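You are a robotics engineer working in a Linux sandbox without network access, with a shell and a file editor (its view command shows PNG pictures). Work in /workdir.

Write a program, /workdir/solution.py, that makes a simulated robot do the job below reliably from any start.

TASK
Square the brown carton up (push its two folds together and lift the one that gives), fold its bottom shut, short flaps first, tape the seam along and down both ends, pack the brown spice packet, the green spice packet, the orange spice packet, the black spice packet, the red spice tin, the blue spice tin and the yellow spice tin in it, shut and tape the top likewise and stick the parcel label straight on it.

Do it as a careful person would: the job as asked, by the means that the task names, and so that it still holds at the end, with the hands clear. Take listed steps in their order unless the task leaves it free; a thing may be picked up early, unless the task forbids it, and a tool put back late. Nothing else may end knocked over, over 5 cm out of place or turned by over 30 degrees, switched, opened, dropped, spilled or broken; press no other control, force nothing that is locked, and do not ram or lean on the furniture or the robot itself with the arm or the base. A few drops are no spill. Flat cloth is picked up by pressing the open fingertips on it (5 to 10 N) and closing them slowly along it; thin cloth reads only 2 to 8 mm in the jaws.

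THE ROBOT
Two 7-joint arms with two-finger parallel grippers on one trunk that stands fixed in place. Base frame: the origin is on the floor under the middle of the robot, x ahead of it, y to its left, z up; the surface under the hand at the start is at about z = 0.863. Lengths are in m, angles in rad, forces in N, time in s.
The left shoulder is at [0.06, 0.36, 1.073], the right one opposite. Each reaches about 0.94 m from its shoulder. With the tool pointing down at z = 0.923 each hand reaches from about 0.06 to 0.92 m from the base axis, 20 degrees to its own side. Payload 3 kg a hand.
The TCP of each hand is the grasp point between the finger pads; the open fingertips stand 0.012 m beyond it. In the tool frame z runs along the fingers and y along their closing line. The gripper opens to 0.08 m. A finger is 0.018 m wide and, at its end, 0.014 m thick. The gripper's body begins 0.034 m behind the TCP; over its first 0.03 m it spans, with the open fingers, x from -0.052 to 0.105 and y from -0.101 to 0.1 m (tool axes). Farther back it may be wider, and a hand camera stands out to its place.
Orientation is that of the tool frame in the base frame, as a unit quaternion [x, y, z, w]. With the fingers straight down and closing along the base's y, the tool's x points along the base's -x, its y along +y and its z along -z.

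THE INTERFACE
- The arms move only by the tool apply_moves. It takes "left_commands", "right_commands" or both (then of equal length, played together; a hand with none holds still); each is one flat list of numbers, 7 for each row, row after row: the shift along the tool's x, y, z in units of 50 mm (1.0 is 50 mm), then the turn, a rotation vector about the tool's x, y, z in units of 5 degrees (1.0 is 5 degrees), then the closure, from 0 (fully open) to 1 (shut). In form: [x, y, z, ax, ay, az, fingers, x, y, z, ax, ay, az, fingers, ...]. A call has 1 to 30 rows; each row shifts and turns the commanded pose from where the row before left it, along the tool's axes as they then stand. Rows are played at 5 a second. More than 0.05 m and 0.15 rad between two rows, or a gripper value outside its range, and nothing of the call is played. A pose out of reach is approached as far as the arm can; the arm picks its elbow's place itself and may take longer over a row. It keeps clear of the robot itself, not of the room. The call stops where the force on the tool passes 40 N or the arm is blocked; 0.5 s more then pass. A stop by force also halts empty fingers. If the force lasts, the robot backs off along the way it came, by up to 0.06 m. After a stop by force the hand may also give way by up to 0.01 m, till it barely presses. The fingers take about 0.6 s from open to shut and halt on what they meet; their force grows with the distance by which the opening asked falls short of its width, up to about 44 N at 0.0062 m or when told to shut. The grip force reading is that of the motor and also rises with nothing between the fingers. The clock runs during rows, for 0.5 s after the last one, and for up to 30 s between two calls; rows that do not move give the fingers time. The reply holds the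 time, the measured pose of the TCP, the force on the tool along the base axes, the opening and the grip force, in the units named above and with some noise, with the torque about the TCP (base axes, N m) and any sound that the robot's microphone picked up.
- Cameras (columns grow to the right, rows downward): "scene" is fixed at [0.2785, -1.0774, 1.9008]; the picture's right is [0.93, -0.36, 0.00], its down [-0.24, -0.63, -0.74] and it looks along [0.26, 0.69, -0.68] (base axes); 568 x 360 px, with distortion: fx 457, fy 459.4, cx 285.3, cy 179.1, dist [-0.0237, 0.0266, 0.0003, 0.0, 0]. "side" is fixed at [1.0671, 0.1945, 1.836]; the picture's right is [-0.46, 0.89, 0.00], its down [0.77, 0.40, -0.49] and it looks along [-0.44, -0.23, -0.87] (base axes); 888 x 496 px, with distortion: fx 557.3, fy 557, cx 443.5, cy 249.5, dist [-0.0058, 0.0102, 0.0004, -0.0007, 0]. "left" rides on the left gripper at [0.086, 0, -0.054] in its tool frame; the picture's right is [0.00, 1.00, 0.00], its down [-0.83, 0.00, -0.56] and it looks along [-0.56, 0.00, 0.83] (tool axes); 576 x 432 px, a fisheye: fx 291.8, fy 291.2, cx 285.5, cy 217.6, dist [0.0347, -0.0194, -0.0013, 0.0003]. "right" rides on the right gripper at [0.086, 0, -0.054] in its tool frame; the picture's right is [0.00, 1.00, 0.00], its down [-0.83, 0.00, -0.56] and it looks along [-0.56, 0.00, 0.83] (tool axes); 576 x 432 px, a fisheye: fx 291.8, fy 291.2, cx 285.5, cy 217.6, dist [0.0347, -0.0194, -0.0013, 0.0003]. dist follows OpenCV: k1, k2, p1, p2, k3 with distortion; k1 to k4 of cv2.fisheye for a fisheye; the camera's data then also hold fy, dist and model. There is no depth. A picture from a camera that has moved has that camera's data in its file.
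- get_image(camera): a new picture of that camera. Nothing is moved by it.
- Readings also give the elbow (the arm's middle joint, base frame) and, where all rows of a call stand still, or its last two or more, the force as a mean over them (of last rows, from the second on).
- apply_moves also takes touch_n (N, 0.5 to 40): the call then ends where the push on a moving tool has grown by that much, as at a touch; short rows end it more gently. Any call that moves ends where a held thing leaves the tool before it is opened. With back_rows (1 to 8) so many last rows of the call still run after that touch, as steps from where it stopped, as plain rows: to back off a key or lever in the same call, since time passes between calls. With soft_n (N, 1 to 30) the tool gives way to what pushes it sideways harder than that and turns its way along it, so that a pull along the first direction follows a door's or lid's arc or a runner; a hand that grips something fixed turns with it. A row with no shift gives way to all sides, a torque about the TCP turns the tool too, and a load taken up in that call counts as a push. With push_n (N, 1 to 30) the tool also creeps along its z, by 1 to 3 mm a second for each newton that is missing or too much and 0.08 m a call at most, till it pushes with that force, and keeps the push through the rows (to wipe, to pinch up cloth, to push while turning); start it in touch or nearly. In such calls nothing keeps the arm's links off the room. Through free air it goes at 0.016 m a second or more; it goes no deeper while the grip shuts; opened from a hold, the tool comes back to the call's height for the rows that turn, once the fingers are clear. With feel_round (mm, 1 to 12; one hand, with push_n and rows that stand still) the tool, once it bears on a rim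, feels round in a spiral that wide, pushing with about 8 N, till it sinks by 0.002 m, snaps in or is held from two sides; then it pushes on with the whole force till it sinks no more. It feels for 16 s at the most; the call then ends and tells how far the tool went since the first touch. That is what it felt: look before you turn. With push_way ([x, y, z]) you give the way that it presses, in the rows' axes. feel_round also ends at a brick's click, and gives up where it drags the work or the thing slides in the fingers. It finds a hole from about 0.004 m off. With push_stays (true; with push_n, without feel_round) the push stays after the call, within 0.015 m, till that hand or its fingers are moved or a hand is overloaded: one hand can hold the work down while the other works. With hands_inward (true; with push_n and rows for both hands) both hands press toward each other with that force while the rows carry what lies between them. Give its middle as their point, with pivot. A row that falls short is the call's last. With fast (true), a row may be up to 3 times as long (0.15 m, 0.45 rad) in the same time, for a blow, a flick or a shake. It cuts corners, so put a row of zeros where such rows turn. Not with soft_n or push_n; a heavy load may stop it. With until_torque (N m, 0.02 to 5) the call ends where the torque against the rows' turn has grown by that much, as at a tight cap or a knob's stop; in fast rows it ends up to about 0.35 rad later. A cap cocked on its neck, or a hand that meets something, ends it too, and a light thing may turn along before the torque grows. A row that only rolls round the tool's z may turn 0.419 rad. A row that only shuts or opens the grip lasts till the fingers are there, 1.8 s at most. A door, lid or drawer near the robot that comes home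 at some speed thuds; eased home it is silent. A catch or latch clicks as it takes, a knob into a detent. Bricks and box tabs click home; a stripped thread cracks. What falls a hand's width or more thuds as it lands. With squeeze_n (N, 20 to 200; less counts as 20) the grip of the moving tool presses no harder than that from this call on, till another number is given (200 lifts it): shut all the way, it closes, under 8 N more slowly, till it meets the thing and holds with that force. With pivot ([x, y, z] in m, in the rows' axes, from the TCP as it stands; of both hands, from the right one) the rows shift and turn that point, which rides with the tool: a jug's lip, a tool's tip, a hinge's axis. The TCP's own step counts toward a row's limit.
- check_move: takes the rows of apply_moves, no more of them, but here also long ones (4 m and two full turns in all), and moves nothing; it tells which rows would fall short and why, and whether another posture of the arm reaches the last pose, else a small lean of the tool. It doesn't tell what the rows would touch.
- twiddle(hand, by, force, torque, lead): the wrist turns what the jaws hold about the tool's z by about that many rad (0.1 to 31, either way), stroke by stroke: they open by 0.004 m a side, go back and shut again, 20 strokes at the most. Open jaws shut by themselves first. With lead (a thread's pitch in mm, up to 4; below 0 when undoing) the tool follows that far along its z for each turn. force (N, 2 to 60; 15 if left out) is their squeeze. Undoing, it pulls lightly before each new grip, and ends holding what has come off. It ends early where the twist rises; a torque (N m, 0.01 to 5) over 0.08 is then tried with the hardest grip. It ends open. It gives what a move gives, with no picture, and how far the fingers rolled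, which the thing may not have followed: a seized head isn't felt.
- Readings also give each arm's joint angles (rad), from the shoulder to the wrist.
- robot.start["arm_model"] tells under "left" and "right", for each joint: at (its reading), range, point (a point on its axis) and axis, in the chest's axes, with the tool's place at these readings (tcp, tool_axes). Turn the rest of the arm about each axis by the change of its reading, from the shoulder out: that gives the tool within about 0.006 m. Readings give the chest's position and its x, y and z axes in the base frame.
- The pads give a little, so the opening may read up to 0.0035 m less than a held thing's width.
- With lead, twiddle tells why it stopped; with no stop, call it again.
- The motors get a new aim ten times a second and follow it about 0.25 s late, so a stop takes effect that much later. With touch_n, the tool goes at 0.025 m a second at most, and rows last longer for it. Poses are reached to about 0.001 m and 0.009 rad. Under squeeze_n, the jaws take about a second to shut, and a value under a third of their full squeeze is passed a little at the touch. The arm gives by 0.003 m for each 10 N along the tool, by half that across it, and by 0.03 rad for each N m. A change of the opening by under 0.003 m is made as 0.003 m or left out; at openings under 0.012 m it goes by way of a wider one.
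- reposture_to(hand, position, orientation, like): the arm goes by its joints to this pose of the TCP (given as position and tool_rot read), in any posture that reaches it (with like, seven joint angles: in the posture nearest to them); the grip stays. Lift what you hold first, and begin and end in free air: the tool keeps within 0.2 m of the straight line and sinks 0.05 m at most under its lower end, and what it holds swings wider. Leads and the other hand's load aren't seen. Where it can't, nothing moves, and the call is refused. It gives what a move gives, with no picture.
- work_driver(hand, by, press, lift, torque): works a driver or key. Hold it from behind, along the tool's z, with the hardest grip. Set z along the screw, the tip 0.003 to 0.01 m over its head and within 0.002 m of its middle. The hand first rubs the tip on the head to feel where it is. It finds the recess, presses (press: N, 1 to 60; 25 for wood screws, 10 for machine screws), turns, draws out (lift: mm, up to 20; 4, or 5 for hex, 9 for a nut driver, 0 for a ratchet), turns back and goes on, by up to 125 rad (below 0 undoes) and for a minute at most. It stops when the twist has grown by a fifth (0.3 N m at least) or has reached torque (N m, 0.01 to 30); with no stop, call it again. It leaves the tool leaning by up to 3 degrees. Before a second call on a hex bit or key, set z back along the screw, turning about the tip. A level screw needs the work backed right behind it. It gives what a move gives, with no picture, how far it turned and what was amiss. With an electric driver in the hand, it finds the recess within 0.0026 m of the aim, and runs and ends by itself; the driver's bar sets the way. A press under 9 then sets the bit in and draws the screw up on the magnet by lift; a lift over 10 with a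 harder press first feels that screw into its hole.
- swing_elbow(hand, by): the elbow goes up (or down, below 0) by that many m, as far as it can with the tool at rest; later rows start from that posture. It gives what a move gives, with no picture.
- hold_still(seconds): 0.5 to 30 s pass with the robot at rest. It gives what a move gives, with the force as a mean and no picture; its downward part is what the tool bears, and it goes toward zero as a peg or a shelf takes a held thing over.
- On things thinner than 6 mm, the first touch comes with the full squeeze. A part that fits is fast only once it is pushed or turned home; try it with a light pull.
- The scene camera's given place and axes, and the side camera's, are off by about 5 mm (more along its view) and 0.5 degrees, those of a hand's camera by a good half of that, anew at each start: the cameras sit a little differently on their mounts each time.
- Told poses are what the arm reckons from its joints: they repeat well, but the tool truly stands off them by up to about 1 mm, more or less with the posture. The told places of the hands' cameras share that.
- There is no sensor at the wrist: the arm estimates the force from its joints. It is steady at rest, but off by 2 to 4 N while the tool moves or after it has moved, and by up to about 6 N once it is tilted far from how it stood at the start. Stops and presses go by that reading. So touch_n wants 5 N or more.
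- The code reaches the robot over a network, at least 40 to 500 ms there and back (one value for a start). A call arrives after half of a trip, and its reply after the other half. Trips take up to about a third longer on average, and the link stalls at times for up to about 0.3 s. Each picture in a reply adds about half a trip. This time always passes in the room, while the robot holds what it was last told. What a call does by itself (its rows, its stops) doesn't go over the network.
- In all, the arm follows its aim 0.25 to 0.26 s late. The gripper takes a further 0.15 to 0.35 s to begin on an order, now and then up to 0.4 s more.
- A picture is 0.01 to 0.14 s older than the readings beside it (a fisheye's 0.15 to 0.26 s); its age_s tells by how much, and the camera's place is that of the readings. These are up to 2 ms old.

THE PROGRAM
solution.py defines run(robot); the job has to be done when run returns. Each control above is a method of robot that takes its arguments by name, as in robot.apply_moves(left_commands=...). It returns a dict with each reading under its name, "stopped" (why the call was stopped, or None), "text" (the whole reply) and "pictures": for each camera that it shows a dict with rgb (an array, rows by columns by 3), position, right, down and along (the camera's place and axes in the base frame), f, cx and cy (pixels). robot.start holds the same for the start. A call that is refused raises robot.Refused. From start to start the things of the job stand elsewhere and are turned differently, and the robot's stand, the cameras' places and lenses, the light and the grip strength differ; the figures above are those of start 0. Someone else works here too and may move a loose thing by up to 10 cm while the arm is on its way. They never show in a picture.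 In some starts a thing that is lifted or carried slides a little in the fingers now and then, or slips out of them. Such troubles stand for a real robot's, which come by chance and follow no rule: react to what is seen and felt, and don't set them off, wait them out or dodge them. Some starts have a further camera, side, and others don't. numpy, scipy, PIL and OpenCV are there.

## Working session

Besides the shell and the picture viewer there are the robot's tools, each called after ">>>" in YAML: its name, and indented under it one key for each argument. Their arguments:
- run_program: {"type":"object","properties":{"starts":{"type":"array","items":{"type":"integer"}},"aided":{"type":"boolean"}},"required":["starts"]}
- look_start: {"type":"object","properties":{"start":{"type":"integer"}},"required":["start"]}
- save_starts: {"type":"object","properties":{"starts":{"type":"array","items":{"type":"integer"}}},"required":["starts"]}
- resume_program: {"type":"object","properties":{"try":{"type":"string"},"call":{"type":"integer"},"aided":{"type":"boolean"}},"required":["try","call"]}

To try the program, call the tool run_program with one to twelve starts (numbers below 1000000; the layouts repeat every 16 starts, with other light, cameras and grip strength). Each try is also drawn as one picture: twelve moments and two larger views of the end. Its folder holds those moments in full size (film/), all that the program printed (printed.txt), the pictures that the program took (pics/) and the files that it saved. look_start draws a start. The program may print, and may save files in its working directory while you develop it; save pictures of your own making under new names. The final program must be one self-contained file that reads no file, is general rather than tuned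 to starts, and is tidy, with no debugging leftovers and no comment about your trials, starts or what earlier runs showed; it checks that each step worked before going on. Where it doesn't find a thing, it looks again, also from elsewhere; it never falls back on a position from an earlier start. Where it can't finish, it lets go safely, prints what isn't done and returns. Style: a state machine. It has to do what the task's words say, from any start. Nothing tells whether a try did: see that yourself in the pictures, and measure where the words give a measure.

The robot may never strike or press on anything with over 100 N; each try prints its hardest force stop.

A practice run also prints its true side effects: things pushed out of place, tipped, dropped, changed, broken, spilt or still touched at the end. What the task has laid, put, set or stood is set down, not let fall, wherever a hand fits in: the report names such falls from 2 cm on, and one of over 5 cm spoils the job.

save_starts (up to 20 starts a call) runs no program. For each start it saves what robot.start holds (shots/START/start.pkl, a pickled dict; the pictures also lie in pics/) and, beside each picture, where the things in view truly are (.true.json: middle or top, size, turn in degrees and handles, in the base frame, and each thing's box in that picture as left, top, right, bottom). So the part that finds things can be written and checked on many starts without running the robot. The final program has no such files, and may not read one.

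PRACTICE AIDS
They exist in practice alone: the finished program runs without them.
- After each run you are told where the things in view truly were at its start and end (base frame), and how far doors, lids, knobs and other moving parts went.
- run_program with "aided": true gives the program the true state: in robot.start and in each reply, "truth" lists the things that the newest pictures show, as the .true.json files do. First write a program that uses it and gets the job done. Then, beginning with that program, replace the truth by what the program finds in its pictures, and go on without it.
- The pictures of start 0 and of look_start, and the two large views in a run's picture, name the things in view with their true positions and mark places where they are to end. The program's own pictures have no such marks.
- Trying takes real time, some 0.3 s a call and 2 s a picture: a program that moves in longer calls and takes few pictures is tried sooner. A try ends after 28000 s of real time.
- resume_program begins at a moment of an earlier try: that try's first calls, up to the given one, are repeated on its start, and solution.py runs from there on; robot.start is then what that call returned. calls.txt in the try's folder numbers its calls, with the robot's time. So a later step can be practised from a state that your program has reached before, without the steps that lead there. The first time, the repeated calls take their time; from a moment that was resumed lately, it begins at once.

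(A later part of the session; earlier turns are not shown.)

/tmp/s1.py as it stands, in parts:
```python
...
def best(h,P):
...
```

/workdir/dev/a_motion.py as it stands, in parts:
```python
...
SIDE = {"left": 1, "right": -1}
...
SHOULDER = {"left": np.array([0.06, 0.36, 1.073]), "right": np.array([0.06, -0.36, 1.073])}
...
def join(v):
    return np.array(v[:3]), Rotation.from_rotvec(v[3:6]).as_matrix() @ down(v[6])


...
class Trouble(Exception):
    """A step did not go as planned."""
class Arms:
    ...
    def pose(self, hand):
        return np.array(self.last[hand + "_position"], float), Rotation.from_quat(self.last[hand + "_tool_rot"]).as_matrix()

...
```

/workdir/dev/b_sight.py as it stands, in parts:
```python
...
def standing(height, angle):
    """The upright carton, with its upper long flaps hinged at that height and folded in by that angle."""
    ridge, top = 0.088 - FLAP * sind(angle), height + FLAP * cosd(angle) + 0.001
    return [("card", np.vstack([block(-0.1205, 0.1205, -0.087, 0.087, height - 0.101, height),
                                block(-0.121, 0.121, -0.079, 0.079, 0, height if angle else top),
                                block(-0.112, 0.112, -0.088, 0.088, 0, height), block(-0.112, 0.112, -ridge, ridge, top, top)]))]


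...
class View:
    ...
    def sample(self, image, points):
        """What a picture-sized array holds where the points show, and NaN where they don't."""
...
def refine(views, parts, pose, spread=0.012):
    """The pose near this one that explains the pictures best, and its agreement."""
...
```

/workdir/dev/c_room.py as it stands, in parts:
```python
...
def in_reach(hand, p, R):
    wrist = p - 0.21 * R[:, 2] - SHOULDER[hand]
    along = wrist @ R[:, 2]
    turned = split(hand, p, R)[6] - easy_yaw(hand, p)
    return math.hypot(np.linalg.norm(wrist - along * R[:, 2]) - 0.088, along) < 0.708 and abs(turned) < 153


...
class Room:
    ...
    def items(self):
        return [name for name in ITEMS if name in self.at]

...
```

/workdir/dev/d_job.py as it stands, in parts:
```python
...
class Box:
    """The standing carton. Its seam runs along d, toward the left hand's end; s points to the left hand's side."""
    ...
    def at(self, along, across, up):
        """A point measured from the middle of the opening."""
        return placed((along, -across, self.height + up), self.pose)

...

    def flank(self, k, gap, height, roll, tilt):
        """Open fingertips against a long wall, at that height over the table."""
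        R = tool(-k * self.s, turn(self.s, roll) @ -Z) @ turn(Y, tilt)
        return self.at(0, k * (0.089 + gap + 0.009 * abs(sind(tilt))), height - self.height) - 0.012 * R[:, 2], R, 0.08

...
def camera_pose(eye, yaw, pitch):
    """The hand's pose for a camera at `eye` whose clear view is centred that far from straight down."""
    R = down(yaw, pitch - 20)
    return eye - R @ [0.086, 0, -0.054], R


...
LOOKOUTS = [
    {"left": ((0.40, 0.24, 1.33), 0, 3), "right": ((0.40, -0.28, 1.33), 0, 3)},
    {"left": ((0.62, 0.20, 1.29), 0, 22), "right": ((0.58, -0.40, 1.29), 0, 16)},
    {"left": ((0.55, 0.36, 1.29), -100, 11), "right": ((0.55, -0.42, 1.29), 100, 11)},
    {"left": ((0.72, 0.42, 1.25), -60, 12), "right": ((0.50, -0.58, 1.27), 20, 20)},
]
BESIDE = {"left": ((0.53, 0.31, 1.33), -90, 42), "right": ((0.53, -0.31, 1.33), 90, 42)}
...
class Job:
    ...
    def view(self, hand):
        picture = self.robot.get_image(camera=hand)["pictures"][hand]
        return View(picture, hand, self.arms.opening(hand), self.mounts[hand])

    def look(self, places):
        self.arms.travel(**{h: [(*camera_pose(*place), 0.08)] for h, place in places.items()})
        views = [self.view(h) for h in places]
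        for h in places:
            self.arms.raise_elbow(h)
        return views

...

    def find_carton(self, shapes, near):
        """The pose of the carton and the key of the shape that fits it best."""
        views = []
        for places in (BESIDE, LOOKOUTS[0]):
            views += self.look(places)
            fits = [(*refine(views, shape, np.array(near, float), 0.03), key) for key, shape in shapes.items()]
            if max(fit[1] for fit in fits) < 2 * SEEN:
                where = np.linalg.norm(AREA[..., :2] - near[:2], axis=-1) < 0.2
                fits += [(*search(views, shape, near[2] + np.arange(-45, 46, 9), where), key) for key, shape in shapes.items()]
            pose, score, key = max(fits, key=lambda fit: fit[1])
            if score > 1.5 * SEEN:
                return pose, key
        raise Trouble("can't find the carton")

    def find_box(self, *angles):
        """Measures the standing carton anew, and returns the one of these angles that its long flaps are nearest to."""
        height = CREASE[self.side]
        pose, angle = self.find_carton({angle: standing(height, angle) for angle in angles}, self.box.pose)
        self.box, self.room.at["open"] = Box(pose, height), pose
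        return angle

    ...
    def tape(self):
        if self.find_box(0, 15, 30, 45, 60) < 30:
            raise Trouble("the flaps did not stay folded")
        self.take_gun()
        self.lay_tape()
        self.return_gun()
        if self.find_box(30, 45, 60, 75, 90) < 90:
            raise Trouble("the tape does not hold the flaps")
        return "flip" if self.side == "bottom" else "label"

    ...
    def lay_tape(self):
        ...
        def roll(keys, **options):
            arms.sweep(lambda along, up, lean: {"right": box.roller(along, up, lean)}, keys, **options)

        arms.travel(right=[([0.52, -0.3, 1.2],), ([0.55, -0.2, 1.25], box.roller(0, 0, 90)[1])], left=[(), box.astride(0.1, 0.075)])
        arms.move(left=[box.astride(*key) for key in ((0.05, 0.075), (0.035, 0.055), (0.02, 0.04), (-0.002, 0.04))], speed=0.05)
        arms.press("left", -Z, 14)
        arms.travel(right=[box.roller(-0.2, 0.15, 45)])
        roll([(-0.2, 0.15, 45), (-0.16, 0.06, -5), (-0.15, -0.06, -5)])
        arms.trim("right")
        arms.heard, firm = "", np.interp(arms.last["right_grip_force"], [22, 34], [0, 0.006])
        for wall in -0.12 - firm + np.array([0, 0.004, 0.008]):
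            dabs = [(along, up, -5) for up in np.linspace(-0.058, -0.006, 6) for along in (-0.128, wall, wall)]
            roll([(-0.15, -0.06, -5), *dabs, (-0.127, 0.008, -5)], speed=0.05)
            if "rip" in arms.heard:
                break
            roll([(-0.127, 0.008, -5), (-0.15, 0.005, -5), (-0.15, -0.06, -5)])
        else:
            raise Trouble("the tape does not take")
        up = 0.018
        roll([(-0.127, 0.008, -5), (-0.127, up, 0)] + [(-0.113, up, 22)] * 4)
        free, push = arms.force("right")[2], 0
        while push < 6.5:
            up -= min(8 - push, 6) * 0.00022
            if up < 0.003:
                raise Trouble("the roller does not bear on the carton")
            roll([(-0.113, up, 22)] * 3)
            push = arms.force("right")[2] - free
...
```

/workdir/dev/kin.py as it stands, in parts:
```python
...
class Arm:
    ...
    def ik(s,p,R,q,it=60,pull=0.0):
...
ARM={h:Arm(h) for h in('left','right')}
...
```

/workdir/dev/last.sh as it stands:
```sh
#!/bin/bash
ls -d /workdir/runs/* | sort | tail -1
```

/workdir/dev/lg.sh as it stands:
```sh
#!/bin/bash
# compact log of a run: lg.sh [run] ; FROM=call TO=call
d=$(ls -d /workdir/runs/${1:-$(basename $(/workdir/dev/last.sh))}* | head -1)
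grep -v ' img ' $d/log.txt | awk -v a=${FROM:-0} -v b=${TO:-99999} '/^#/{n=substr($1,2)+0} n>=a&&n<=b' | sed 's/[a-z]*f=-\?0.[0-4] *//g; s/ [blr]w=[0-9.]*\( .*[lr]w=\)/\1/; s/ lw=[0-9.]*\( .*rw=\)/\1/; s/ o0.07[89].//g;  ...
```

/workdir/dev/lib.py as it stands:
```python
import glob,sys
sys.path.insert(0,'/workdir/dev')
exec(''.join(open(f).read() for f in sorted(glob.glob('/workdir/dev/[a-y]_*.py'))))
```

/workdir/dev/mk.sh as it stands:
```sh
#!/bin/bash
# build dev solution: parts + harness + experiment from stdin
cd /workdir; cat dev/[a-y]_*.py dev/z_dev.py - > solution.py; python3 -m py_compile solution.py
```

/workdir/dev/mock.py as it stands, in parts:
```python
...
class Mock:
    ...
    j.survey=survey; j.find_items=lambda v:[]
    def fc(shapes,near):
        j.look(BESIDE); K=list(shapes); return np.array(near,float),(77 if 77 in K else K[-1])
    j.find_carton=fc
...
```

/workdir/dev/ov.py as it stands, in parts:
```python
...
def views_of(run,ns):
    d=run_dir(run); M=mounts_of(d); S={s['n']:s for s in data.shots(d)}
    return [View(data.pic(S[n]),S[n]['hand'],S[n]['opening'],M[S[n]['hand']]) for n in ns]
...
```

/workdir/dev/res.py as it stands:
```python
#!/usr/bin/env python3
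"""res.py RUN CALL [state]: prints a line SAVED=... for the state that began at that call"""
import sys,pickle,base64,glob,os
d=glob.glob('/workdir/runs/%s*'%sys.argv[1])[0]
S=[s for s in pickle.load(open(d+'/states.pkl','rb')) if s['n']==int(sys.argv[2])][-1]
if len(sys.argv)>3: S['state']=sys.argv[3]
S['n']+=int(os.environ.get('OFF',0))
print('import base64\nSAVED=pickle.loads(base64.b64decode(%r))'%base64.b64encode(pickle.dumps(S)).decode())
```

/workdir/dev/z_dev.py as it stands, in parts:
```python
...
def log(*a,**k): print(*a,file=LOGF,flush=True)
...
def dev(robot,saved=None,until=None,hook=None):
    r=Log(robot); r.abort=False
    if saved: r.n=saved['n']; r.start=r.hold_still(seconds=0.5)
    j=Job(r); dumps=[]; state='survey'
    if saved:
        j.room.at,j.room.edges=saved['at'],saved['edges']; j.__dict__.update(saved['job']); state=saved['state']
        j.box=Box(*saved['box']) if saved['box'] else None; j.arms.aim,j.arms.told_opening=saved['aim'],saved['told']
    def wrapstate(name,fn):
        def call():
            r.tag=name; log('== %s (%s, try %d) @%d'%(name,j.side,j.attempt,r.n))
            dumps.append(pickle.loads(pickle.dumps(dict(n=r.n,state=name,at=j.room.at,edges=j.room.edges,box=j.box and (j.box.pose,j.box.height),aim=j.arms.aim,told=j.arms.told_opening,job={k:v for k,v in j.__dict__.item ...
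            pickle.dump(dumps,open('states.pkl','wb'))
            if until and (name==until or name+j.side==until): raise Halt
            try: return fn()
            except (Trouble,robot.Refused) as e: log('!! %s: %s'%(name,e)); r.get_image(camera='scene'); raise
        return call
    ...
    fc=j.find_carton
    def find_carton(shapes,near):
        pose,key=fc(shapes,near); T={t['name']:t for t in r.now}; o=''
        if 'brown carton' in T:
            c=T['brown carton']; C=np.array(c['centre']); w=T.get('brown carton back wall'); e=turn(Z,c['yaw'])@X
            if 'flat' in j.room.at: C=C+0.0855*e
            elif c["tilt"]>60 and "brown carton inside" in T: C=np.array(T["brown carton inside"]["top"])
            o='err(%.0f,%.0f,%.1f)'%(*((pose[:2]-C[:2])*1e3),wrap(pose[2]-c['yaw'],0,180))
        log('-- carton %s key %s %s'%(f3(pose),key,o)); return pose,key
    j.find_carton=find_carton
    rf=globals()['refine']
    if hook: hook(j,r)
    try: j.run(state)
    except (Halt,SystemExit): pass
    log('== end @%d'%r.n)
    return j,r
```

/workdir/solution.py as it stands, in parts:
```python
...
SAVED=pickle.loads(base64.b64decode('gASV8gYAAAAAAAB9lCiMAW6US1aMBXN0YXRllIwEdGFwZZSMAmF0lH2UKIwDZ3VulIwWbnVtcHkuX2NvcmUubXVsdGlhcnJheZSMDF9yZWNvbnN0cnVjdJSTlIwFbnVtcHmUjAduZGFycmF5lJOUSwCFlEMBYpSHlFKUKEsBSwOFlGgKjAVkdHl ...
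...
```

View /workdir/v/m.png

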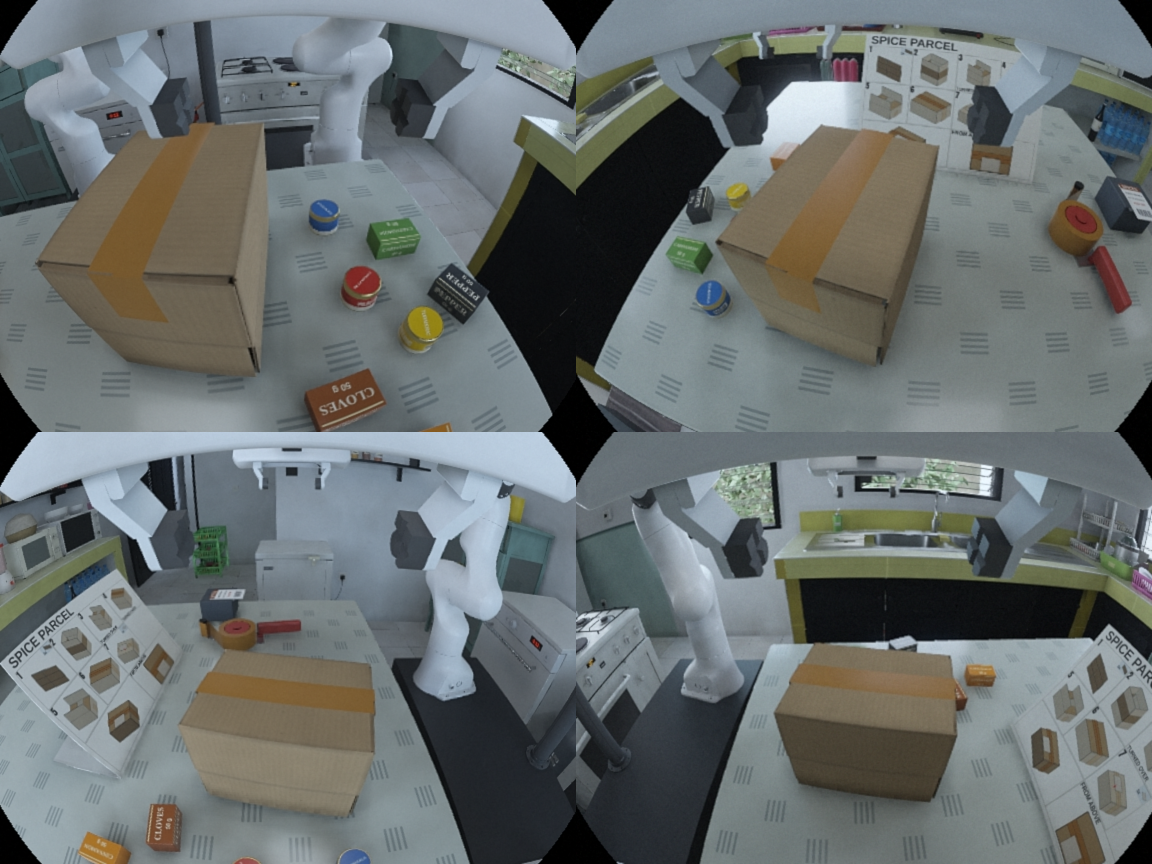

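```bash
cd /workdir
python3 - <<'E'
p='dev/d_job.py'; s=open(p).read()
s=s.replace('''    def flank(self''','''    def ends(self):
        """Places from which each hand's camera sees one end wall and the top."""
        return {"left": (self.at(-0.23, 0.13, 0.17), self.pose[2] + 55, 42), "right": (self.at(0.24, -0.13, 0.17), self.pose[2] - 130, 42)}

    def tape_seen(self, far, near):
        """Every 2 cm up one end, along the seam and down the other: by how much the colour is stronger there than beside it."""
        def gain(view, along, up):
            across = np.array([[self.at(along, s, up) for s in row] for row in ((-0.012, -0.004, 0.004, 0.012), (-0.05, -0.04, 0.04, 0.05))])
            on, beside = view.sample(view.saturation, across).mean(1)
            return np.nan_to_num(on - beside)
        return ([gain(far, -0.1235, up) for up in (-0.03, -0.012)] + [gain(near, 0.1235, up) for up in (-0.012, -0.03)]
                + [max(gain(view, along, 0.003) for view in (far, near)) for along in np.linspace(-0.11, 0.11, 12)])

    def flank(self''')
s=s.replace('''    def find_carton(self, shapes, near):
        """The pose of the carton and the key of the shape that fits it best."""
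        views = []
        for places in (BESIDE, LOOKOUTS[0]):
            views += self.look(places)
''','''    def find_carton(self, shapes, near, first=BESIDE):
        """The pose of the carton and the key of the shape that fits it best."""
        self.views = views = []
        for places in (first, LOOKOUTS[0]):
            views += self.look(places)
''')
s=s.replace('''    def find_box(self, *angles):''','''    def find_box(self, *angles, first=BESIDE):''')
s=s.replace("for angle in angles}, self.box.pose)","for angle in angles}, self.box.pose, first)")
s=s.replace('''        if self.find_box(30, 45, 60, 75, 90) < 90:
            raise Trouble("the tape does not hold the flaps")
''','''        if self.find_box(50, 90, first=self.box.ends()) < 90 or min(self.box.tape_seen(*self.views[:2])) < 0.07:
            raise Trouble("the tape has gaps")
''')
s=s.replace('''            if "rip" in arms.heard:
                break
            roll([(-0.127, 0.008, -5), (-0.15, 0.005, -5), (-0.15, -0.06, -5)])
        else:
            raise Trouble("the tape does not take")
''','''            if "rip" in arms.heard:
                break
''')
s=s.replace('''        for wall in -0.12 - firm + np.array([0, 0.004, 0.008]):
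            dabs = [(along, up, -5) for up in np.linspace(-0.058, -0.006, 6) for along in (-0.128, wall, wall)]
            roll([(-0.15, -0.06, -5), *dabs, (-0.127, 0.008, -5)], speed=0.05)
''','''        for n, wall in enumerate(-0.12 - firm + np.array([0, 0.004, 0.008])):
            dabs = [(along, up, -5) for up in np.linspace(-0.058, -0.006, 6) for along in (-0.128, wall, wall)]
            roll([(-0.15, 0.005, -5)] * (n > 0) + [(-0.15, -0.06, -5), *dabs, (-0.127, 0.008, -5)], speed=0.05)
''')
open(p,'w').write(s)
p='dev/z_dev.py'; s=open(p).read()
s=s.replace("def find_carton(shapes,near):\n        pose,key=fc(shapes,near)","def find_carton(shapes,near,*a):\n        pose,key=fc(shapes,near,*a)")
s=s.replace("if k not in('robot','arms','room','box')","if k not in('robot','arms','room','box','views')")
s=s.replace("    rf=globals()['refine']\n","""    ts=Box.tape_seen
    def tape_seen(b,*v):
        g=ts(b,*v); log('-- tape',' '.join('%d'%(100*x) for x in g)); return g
    Box.tape_seen=tape_seen
""")
open(p,'w').write(s)
E
sed -i 's/def fc(shapes,near):/def fc(shapes,near,first=BESIDE):/; s/j.look(BESIDE); K=list/j.views=j.look(first); K=list/' dev/mock.py
python3 -c "
exec(open('/workdir/dev/ov.py').read())
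V=views_of('061',[126,127]); b=Box((0.5385,0.018,170),0.187)
print(np.round(b.tape_seen(*V),2))
print([ (a,refine(V,standing(0.187,a),b.pose,0.03)) for a in (50,90)])
V=views_of('060',[122,122]);print(np.round(b.tape_seen(*V),2))
"; sed -n '/def flip/,/return "present"/p' dev/d_job.py >/dev/null; cat dev/kin.py | head -60
```

```text
[0.27 0.29 0.22 0.21 0.31 0.3  0.29 0.3  0.29 0.27 0.26 0.25 0.2  0.23
 0.27 0.29]
[(50, (array([5.38904518e-01, 1.72526747e-02, 1.70066737e+02]), np.float64(0.4229339063167572))), (90, (array([5.39051793e-01, 1.75007808e-02, 1.70138993e+02]), np.float64(0.5344618558883667)))]
[ 0.29  0.    0.    0.    0.03  0.07 -0.02 -0.01 -0.01  0.01  0.02 -0.
  0.    0.    0.    0.  ]
import pickle,numpy as np,math
from scipy.spatial.transform import Rotation as Ro
_s=pickle.load(open('/workdir/shots/12/start.pkl','rb'))
CH=np.array(_s['chest position'])
def rot(a,t):
    x,y,z=a; c,s=math.cos(t),math.sin(t); C=1-c
    return np.array([[c+x*x*C,x*y*C-z*s,x*z*C+y*s],[y*x*C+z*s,c+y*y*C,y*z*C-x*s],[z*x*C-y*s,z*y*C+x*s,c+z*z*C]])
class Arm:
    def __init__(s,h):
        m=_s['arm_model'][h]; s.at=np.array(m['at']); s.ax=np.array(m['axis']); s.ax/=np.linalg.norm(s.ax,axis=1)[:,None]
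        s.pt=np.array(m['point'])+CH; s.tcp=np.array(m['tcp'])+CH; s.R=Ro.from_matrix(np.array(m['tool_axes']).T).as_matrix(); s.rg=np.array(m['range']); s.h=h
    def fk(s,q):
        R=np.eye(3); t=np.zeros(3); P=[];A=[]
        for i in range(7):
            P.append(R@s.pt[i]+t); A.append(R@s.ax[i])
            Q=rot(s.ax[i],q[i]-s.at[i]); t=t+R@(s.pt[i]-Q@s.pt[i]); R=R@Q
        return R@s.tcp+t,R@s.R,np.array(P),np.array(A)
    def ik(s,p,R,q,it=60,pull=0.0):
        q=np.array(q,float); mid=s.rg.mean(1); half=(s.rg[:,1]-s.rg[:,0])/2
        for k in range(it):
            c,C,P,A=s.fk(q); e=np.r_[p-c,0.3*Ro.from_matrix(R@C.T).as_rotvec()]
            if np.linalg.norm(e)<2e-4 and (pull==0 or k>10): return q,True
            J=np.r_[np.cross(A,c-P).T,0.3*A.T]; Ji=J.T@np.linalg.inv(J@J.T+1e-4*np.eye(6))
            d=Ji@e
            if pull and k<10:
                u=(q-mid)/half; d+=(np.eye(7)-Ji@J)@(-pull*u**7)
            m=np.abs(d).max(); q=np.clip(q+d*min(1,0.4/max(m,1e-9)),s.rg[:,0],s.rg[:,1])
        return q,np.linalg.norm(e)<1e-3
    def margin(s,q): return np.minimum(q-s.rg[:,0],s.rg[:,1]-q).min()
    def sols(s,p,R,n=40,seed=0):
        g=np.random.default_rng(seed); o=[]
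        for _ in range(n):
            q,ok=s.ik(p,R,g.uniform(s.rg[:,0],s.rg[:,1]),pull=0.3)
            if ok: o.append(q)
        return sorted(o,key=lambda q:-s.margin(q))
    def show(s,q):
        c,C,P,A=s.fk(q); return 'q=%s m=%.2f elb=%s wr=%s'%(np.round(q,2).tolist(),s.margin(q),np.round(P[3],2).tolist(),np.round(P[4],2).tolist())
ARM={h:Arm(h) for h in('left','right')}
def follow(h,poses,q,pull=0.2):
    a=ARM[h]; o=[]
    for p,R in poses:
        q,ok=a.ik(np.array(p,float),R,q,pull=pull); o.append((q,ok))
    return o
def balls(h,q):
    "spheres (centre, radius) covering the arm"
    c,C,P,A=ARM[h].fk(q); o=[]
    def seg(p,q,r,n): o.extend((p+(q-p)*t,r) for t in np.linspace(0,1,n))
    seg(P[1]-[0,0,0.25],P[1],0.07,3); seg(P[1],P[2],0.065,5); seg(P[2],P[3],0.065,2)
    f=P[4]-A[4]*np.dot(P[4]-P[3],A[4]); seg(P[3],f,0.062,2); seg(f,P[4],0.058,7)
    w=c-0.207*C[:,2]; seg(P[4],w,0.058,2); seg(w-0.04*C[:,2],c-0.12*C[:,2],0.047,4)
    seg(c+C@[0,-0.075,-0.068],c+C@[0,0.075,-0.068],0.033,5); o.append((c+C@[0.09,0,-0.066],0.026)); o.append((c+C@[-0.04,0,-0.063],0.024)); o.append((c+C@[0,0,-0.01],0.02))
    return np.array([x[0] for x in o]),np.array([x[1] for x in o])
def gap(a,b): return (np.linalg.norm(a[0][:,None]-b[0][None],axis=2)-a[1][:,None]-b[1][None]).min()
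```

```bash
cd /workdir && sed -i 's/< 0.07:\n//' dev/d_job.py && sed -i 's/self.views\[:2\])) < 0.07/self.views[:2])) < 0.1/' dev/d_job.py && python3 - <<'E'
p='dev/z_dev.py'; s=open(p).read()
s=s.replace("j.box=Box(*saved['box']) if saved['box'] else None; j.arms.aim,j.arms.told_opening=saved['aim'],saved['told']","j.box=Box(*saved['box']) if saved['box'] else None\n        if not saved.get('off'): j.arms.aim,j.arms.told_opening=saved['aim'],saved['told']")
open(p,'w').write(s)
p='dev/res.py'; s=open(p).read()
s=s.replace("S['n']+=int(os.environ.get('OFF',0))","S['off']=int(os.environ.get('OFF',0)); S['n']+=S['off']")
open(p,'w').write(s)
E
(OFF=44 dev/res.py 061 87 flip; cat <<'E'
def run(robot):
    def hook(j,r):
        j.find_box(50,90,first=j.box.ends()); j.box.tape_seen(*j.views)
    dev(robot,SAVED,hook=hook,until='foldtop')
E
) | dev/mk.sh
```

```text
(no output)
```

>>> resume_program:
  try: "061_start18"
  call: 131
  aided: true

```text
start 18: the program crashed; ended at 375 s after 2 calls; force stops 0; side effects: none; picture: runs/062_start18/film.png
truly, at the start (base frame, m): brown carton middle [0.689, -0.019, 0.865], turned -90.0 degrees; spice packet middle [0.726, 0.163, 0.882], turned -81.0 degrees; brown carton inside top [0.644, -0.019, 0.951], turned -90.0 degrees; spice packet middle [0.905, 0.153, 0.882], turned -33.0 degrees; spice packet middle [0.818, 0.232, 0.882], turned -5.0 degrees; spice packet middle [0.631, 0.359, 0.882], turned -154.0 degrees; spice tin middle [0.589, 0.224, 0.882], turned 125.0 degrees; spice tin middle [0.443, 0.213, 0.882], turned -155.0 degrees; spice tin middle [0.667, 0.278, 0.882], turned -15.0 degrees; parcel label middle [0.746, -0.591, 0.938], turned -89.0 degrees; brown carton back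 bottom flap middle [0.596, -0.19, 0.875], turned to 0.0 degrees (shut 90.0, open 0.0); brown carton right bottom flap middle [0.601, -0.225, 0.868], turned to -0.0 degrees (shut 90.0, open 0.0); brown carton front bottom flap middle [0.595, -0.02, 0.865], turned to 0.0 degrees (shut 90.0, open 0.0); brown carton left bottom flap middle [0.598, 0.015, 0.872], turned to 0.0 degrees (shut 90.0, open 0.0); brown carton back wall middle [0.69, -0.189, 0.875], turned to 178.0 degrees (shut 90.0, open 0.0); brown carton left wall middle [0.688, 0.016, 0.872], turned to 2.0 degrees (shut 90.0, open 0.0)
truly, at the end (base frame, m): brown carton middle [0.523, -0.067, 0.999], turned -10.0 degrees; spice packet middle [0.726, 0.163, 0.882], turned -81.0 degrees; brown carton inside top [0.538, 0.018, 1.044], turned -10.0 degrees; spice packet middle [0.51, 0.307, 0.882], turned -90.0 degrees; spice packet middle [0.818, 0.232, 0.882], turned -5.0 degrees; spice packet middle [0.631, 0.359, 0.882], turned -154.0 degrees; spice tin middle [0.589, 0.224, 0.882], turned 125.0 degrees; spice tin middle [0.443, 0.213, 0.882], turned -155.0 degrees; spice tin middle [0.667, 0.278, 0.882], turned -15.0 degrees; parcel label middle [0.746, -0.591, 0.938], turned -89.0 degrees; brown carton right bottom flap middle [0.617, 0.006, 1.046], turned to 90.0 degrees (shut 90.0, open 0.0); brown carton left bottom flap middle [0.461, 0.031, 1.046], turned to 90.0 degrees (shut 90.0, open 0.0); brown carton back bottom flap middle [0.547, 0.061, 1.05], turned to 90.3 degrees (shut 90.0, open 0.0); brown carton left wall middle [0.419, 0.039, 0.999], turned to 89.1 degrees (shut 90.0, open 0.0); brown carton right wall middle [0.659, -0.002, 0.999], turned to 89.1 degrees (shut 90.0, open 0.0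); brown carton front bottom flap middle [0.53, -0.025, 1.05], turned to 90.3 degrees (shut 90.0, open 0.0)
truly, parts that move: brown carton back bottom flap turns from 90 (shut) to 0 (open) degrees: 0 at the start, 0 to 90.3 on the way, 90.3 at the end; brown carton right bottom flap turns from 90 (shut) to 0 (open) degrees: -0 at the start, -0 to 90 on the way, 90 at the end; brown carton front bottom flap turns from 90 (shut) to 0 (open) degrees: 0 at the start, 0 to 90.3 on the way, 90.3 at the end; brown carton left bottom flap turns from 90 (shut) to 0 (open) degrees: 0 at the start, 0 to 90 on the way, 90 at the end; brown carton back wall turns from 90 (shut) to 0 (open) degrees: 178 at the start, 90.9 to 178 on the way, 90.9 at the end; brown carton left wall turns from 90 (shut) to 0 (open) degrees: 2 at the start, 2 to 89.1 on the way, 89.1 at the end; brown carton right wall turns from 90 (shut) to 0 (open) degrees: 89.1 at the start, 89.1 to 89.1 on the way, 89.1 at the end
Traceback (most recent call last):
  File "solution.py", line 1260, in run
    dev(robot,SAVED,hook=hook,until='foldtop')
    ~~~^^^^^^^^^^^^^^^^^^^^^^^^^^^^^^^^^^^^^^^
  File "solution.py", line 1250, in dev
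    if hook: hook(j,r)
             ~~~~^^^^^
  File "solution.py", line 1259, in hook
    j.find_box(50,90,first=j.box.ends()); j.box.tape_seen(*j.views)
    ~~~~~~~~~~^^^^^^^^^^^^^^^^^^^^^^^^^^
  File "solution.py", line 764, in find_box
    pose, angle = self.find_carton({angle: standing(height, angle) for angle in angles}, self.box.pose, first)
                  ~~~~~~~~~~~~~~~~^^^^^^^^^^^^^^^^^^^^^^^^^^^^^^^^^^^^^^^^^^^^^^^^^^^^^^^^^^^^^^^^^^^^^^^^^^^^
  File "solution.py", line 1238, in find_carton
    pose,key=fc(shapes,near,*a); T={t['name']:t for t in r.now}; o=''
             ~~^^^^^^^^^^^^^^^^
  File "solution.py", line 751, in find_carton
    views += self.look(places)
             ~~~~~~~~~^^^^^^^^
  File "solution.py", line 718, in look
    self.arms.travel(**{h: [(*camera_pose(*place), 0.08)] for h, place in places.items()})
    ~~~~~~~~~~~~~~~~^^^^^^^^^^^^^^^^^^^^^^^^^^^^^^^^^^^^^^^^^^^^^^^^^^^^^^^^^^^^^^^^^^^^^^
  File "solution.py", line 150, in travel
    self.sweep(lambda *v: {h: (*join(v[8 * i:8 * i + 7]), v[8 * i + 7]) for i, h in enumerate(paths)}, keys, speed, spin)
    ~~~~~~~~~~^^^^^^^^^^^^^^^^^^^^^^^^^^^^^^^^^^^^^^^^^^^^^^^^^^^^^^^^^^^^^^^^^^^^^^^^^^^^^^^^^^^^^^^^^^^^^^^^^^^^^^^^^^^
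  File "solution.py", line 145, in sweep
    return self.move(speed, spin, **{h: [step[h] for step in steps] for h in steps[0]}, **options)
           ~~~~~~~~~^^^^^^^^^^^^^^^^^^^^^^^^^^^^^^^^^^^^^^^^^^^^^^^^^^^^^^^^^^^^^^^^^^^^^^^^^^^^^^
  File "solution.py", line 131, in move
    raise Trouble(stopped or "a pose was out of reach")
<run_path>.Trouble: a pose was out of reach
```

```bash
cd /workdir && W=190 SED='s/ [a-z]*[fw]=[-0-9.]*//g' dev/lg.sh
```

```text
#132 hold_still t372 L(0.5309,0.2123,1.3048) F(0.5,0.8,2.0) R(0.5299,-0.2106,1.3115) F(-1.1,1.1,-0.4) C(0.523,-0.067,0.999) y-10 t90  
#133  t374 L(0.6900,0.0601,1.2135) F(0.1,-0.5,3.7) R(0.3521,-0.0038,1.2027) F(-0.4,-1.3,-0.5) C(0.523,-0.067,0.999) y-10 t90  left hand out of reach, approached as far as the arm can: row 8 
```

```bash
cd /workdir && cat > /tmp/e.py <<'E'
exec(open('/workdir/dev/lib.py').read())
import kin
for h in (0.187,0.103):
  b=Box((0.545,0.015,170),h)
  for al,ac,up,dy,pt in [(-0.23,0.13,0.17,55,42),(-0.22,0.13,0.15,60,25),(-0.22,0.14,0.15,75,25),(-0.22,0.12,0.15,70,20),(-0.22,0.15,0.14,90,30)]:
    p,R=camera_pose(b.at(al,ac,up),170+dy,pt)
    w=p-0.21*R[:,2]-SHOULDER['left']; a=w@R[:,2]
    q,ok=kin.ARM['left'].ik(p,R,[0,0.3,0,1.3,0,1.3,1],pull=0.1)
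    print(h,al,ac,up,dy,pt,np.round(p,2),round(math.hypot(np.linalg.norm(w-a*R[:,2])-0.088,a),3),ok,np.round(q,1))
E
python3 /tmp/e.py
```

```text
0.187 -0.23 0.13 0.17 55 42 [0.72 0.03 1.2 ] 0.759 False [ 0.6  0.9 -0.7  0.6  0.9  2.   2.1]
0.187 -0.22 0.13 0.15 60 25 [0.73 0.04 1.15] 0.719 False [ 0.8  1.1 -1.5  0.6  1.3  1.9  2.1]
0.187 -0.22 0.14 0.15 75 25 [0.75 0.03 1.15] 0.733 False [ 0.3  0.8  0.2  0.6 -0.1  1.7 -1.5]
0.187 -0.22 0.12 0.15 70 20 [0.74 0.02 1.15] 0.729 False [ 0.4  1.   0.1  0.3 -0.1  1.8 -1.6]
0.187 -0.22 0.15 0.14 90 30 [0.77 0.03 1.15] 0.743 False [ 0.3  0.9  0.3  0.6 -0.1  1.6 -1.3]
0.103 -0.23 0.13 0.17 55 42 [0.72 0.03 1.12] 0.727 False [ 0.6  1.1 -1.   0.5  1.2  2.   2.1]
0.103 -0.22 0.13 0.15 60 25 [0.73 0.04 1.07] 0.69 False [ 1.   1.3 -1.7  1.   1.5  1.9  2.1]
0.103 -0.22 0.14 0.15 75 25 [0.75 0.03 1.07] 0.705 True [ 0.2  0.8  0.4  0.9 -0.2  1.5 -1.5]
0.103 -0.22 0.12 0.15 70 20 [0.74 0.02 1.06] 0.7 True [ 0.2  0.8  0.4  0.9 -0.3  1.5 -1.5]
0.103 -0.22 0.15 0.14 90 30 [0.77 0.03 1.07] 0.715 True [ 0.2  0.9  0.4  0.7 -0.2  1.5 -1.3]
```

```bash
cd /workdir && python3 - <<'E'
p='dev/d_job.py'; s=open(p).read()
a=s.index('        return {"left": (self.at(-0.23'); b=s.index('\n',a)
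s=s[:a]+'        return {h: (self.at(0.225 * k, 0.2 * k, 0.15), self.pose[2] + 35 + 90 * k, 45) for h, k in SIDE.items()}'+s[b:]
s=s.replace("def tape_seen(self, far, near):","def tape_seen(self, near, far):")
open(p,'w').write(s)
E
cat > /tmp/e.py <<'E'
exec(open('/workdir/dev/lib.py').read())
import kin
for h in (0.187,0.103):
  b=Box((0.545,0.015,170),h)
  for hand,pl in b.ends().items():
    p,R=camera_pose(*pl)
    w=p-0.21*R[:,2]-SHOULDER[hand]; a=w@R[:,2]
    q,ok=kin.ARM[hand].ik(p,R,[0,0.3,0,1.3,0,1.3,1 if hand=='left' else -1],pull=0.1)
    print(h,hand,np.round(p,2),round(math.hypot(np.linalg.norm(w-a*R[:,2])-0.088,a),3),ok,np.round(q,1),in_reach(hand,p,R))
E
python3 /tmp/e.py
(OFF=44 dev/res.py 061 87 flip; cat <<'E'
def run(robot):
    def hook(j,r):
        j.find_box(50,90,first=j.box.ends()); j.box.tape_seen(*j.views)
    dev(robot,SAVED,hook=hook,until='foldtop')
E
) | dev/mk.sh
```

```text
0.187 left [0.4  0.16 1.19] 0.367 True [ 0.4 -0.7 -0.   2.5  0.3  1.  -0.8] True
0.187 right [ 0.69 -0.13  1.19] 0.671 True [ 0.   0.4  0.3  1.2  0.3  1.6 -1.7] True
0.103 left [0.4  0.16 1.1 ] 0.309 True [ 0.5 -0.7 -0.   2.7  0.4  0.8 -0.9] True
0.103 right [ 0.69 -0.13  1.1 ] 0.637 True [ 0.   0.4  0.3  1.4  0.3  1.4 -1.8] True
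```

>>> resume_program:
  try: "061_start18"
  call: 131
  aided: true

```text
start 18: the program ran to its end; ended at 767 s after 153 calls; force stops 0; side effects: none; picture: runs/063_start18/film.png
truly, at the start (base frame, m): brown carton middle [0.689, -0.019, 0.865], turned -90.0 degrees; spice packet middle [0.726, 0.163, 0.882], turned -81.0 degrees; brown carton inside top [0.644, -0.019, 0.951], turned -90.0 degrees; spice packet middle [0.905, 0.153, 0.882], turned -33.0 degrees; spice packet middle [0.818, 0.232, 0.882], turned -5.0 degrees; spice packet middle [0.631, 0.359, 0.882], turned -154.0 degrees; spice tin middle [0.589, 0.224, 0.882], turned 125.0 degrees; spice tin middle [0.443, 0.213, 0.882], turned -155.0 degrees; spice tin middle [0.667, 0.278, 0.882], turned -15.0 degrees; parcel label middle [0.746, -0.591, 0.938], turned -89.0 degrees; brown carton back bottom flap middle [0.596, -0.19, 0.875], turned to 0.0 degrees (shut 90.0, open 0.0); brown carton right bottom flap middle [0.601, -0.225, 0.868], turned to -0.0 degrees (shut 90.0, open 0.0); brown carton front bottom flap middle [0.595, -0.02, 0.865], turned to 0.0 degrees (shut 90.0, open 0.0); brown carton left bottom flap middle [0.598, 0.015, 0.872], turned to 0.0 degrees (shut 90.0, open 0.0); brown carton back wall middle [0.69, -0.189, 0.875], turned to 178.0 degrees (shut 90.0, open 0.0); brown carton left wall middle [0.688, 0.016, 0.872], turned to 2.0 degrees (shut 90.0, open 0.0)
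truly, at the end (base frame, m): brown carton middle [0.478, -0.124, 0.915], turned 142.0 degrees; spice packet middle [0.624, -0.079, 0.889], turned 56.0 degrees; brown carton inside top [0.532, -0.056, 0.871], turned 142.0 degrees; spice packet middle [0.48, 0.031, 0.889], turned 50.0 degrees; spice packet middle [0.515, 0.004, 0.889], turned 50.0 degrees; spice packet middle [0.566, -0.035, 0.887], turned -128.0 degrees; spice tin middle [0.589, -0.134, 0.89], turned 55.0 degrees; spice tin middle [0.445, -0.021, 0.89], turned 132.0 degrees; spice tin middle [0.517, -0.078, 0.886], turned -96.0 degrees; parcel label middle [0.746, -0.591, 0.938], turned -89.0 degrees; brown carton front top flap middle [0.479, -0.123, 1.009], turned to 1.2 degrees (shut 90.0, open 0.0); brown carton back top flap middle [0.583, 0.013, 1.009], turned to 1.2 degrees (shut 90.0, open 0.0); brown carton left top flap middle [0.628, -0.131, 1.005], turned to -1.5 degrees (shut 90.0, open 0.0); brown carton right top flap middle [0.435, 0.02, 1.005], turned to -0.2 degrees (shut 90.0, open 0.0); brown carton back wall middle [0.583, 0.014, 0.915], turned to 90.9 degrees (shut 90.0, open 0.0); brown carton left wall middle [0.627, -0.13, 0.915], turned to 89.1 degrees (shut 90.0, open 0.0)
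truly, parts that move: brown carton back bottom flap turns from 90 (shut) to 0 (open) degrees: 0 at the start, 0 to 90.3 on the way, 90.1 at the end; brown carton right bottom flap turns from 90 (shut) to 0 (open) degrees: -0 at the start, -0 to 90 on the way, 89.8 at the end; brown carton front bottom flap turns from 90 (shut) to 0 (open) degrees: 0 at the start, 0 to 90.3 on the way, 90.1 at the end; brown carton left bottom flap turns from 90 (shut) to 0 (open) degrees: 0 at the start, 0 to 90 on the way, 89.8 at the end; brown carton back wall turns from 90 (shut) to 0 (open) degrees: 178 at the start, 90.9 to 178 on the way, 90.9 at the end; brown carton left wall turns from 90 (shut) to 0 (open) degrees: 2 at the start, 2 to 89.1 on the way, 89.1 at the end; brown carton right wall turns from 90 (shut) to 0 (open) degrees: 89.1 at the start, 89.1 to 89.1 on the way, 89.1 at the end; brown carton front top flap turns from 90 (shut) to 0 (open) degrees: -0.2 at the start, -0.2 to 1.4 on the way, 1.2 at the end
```

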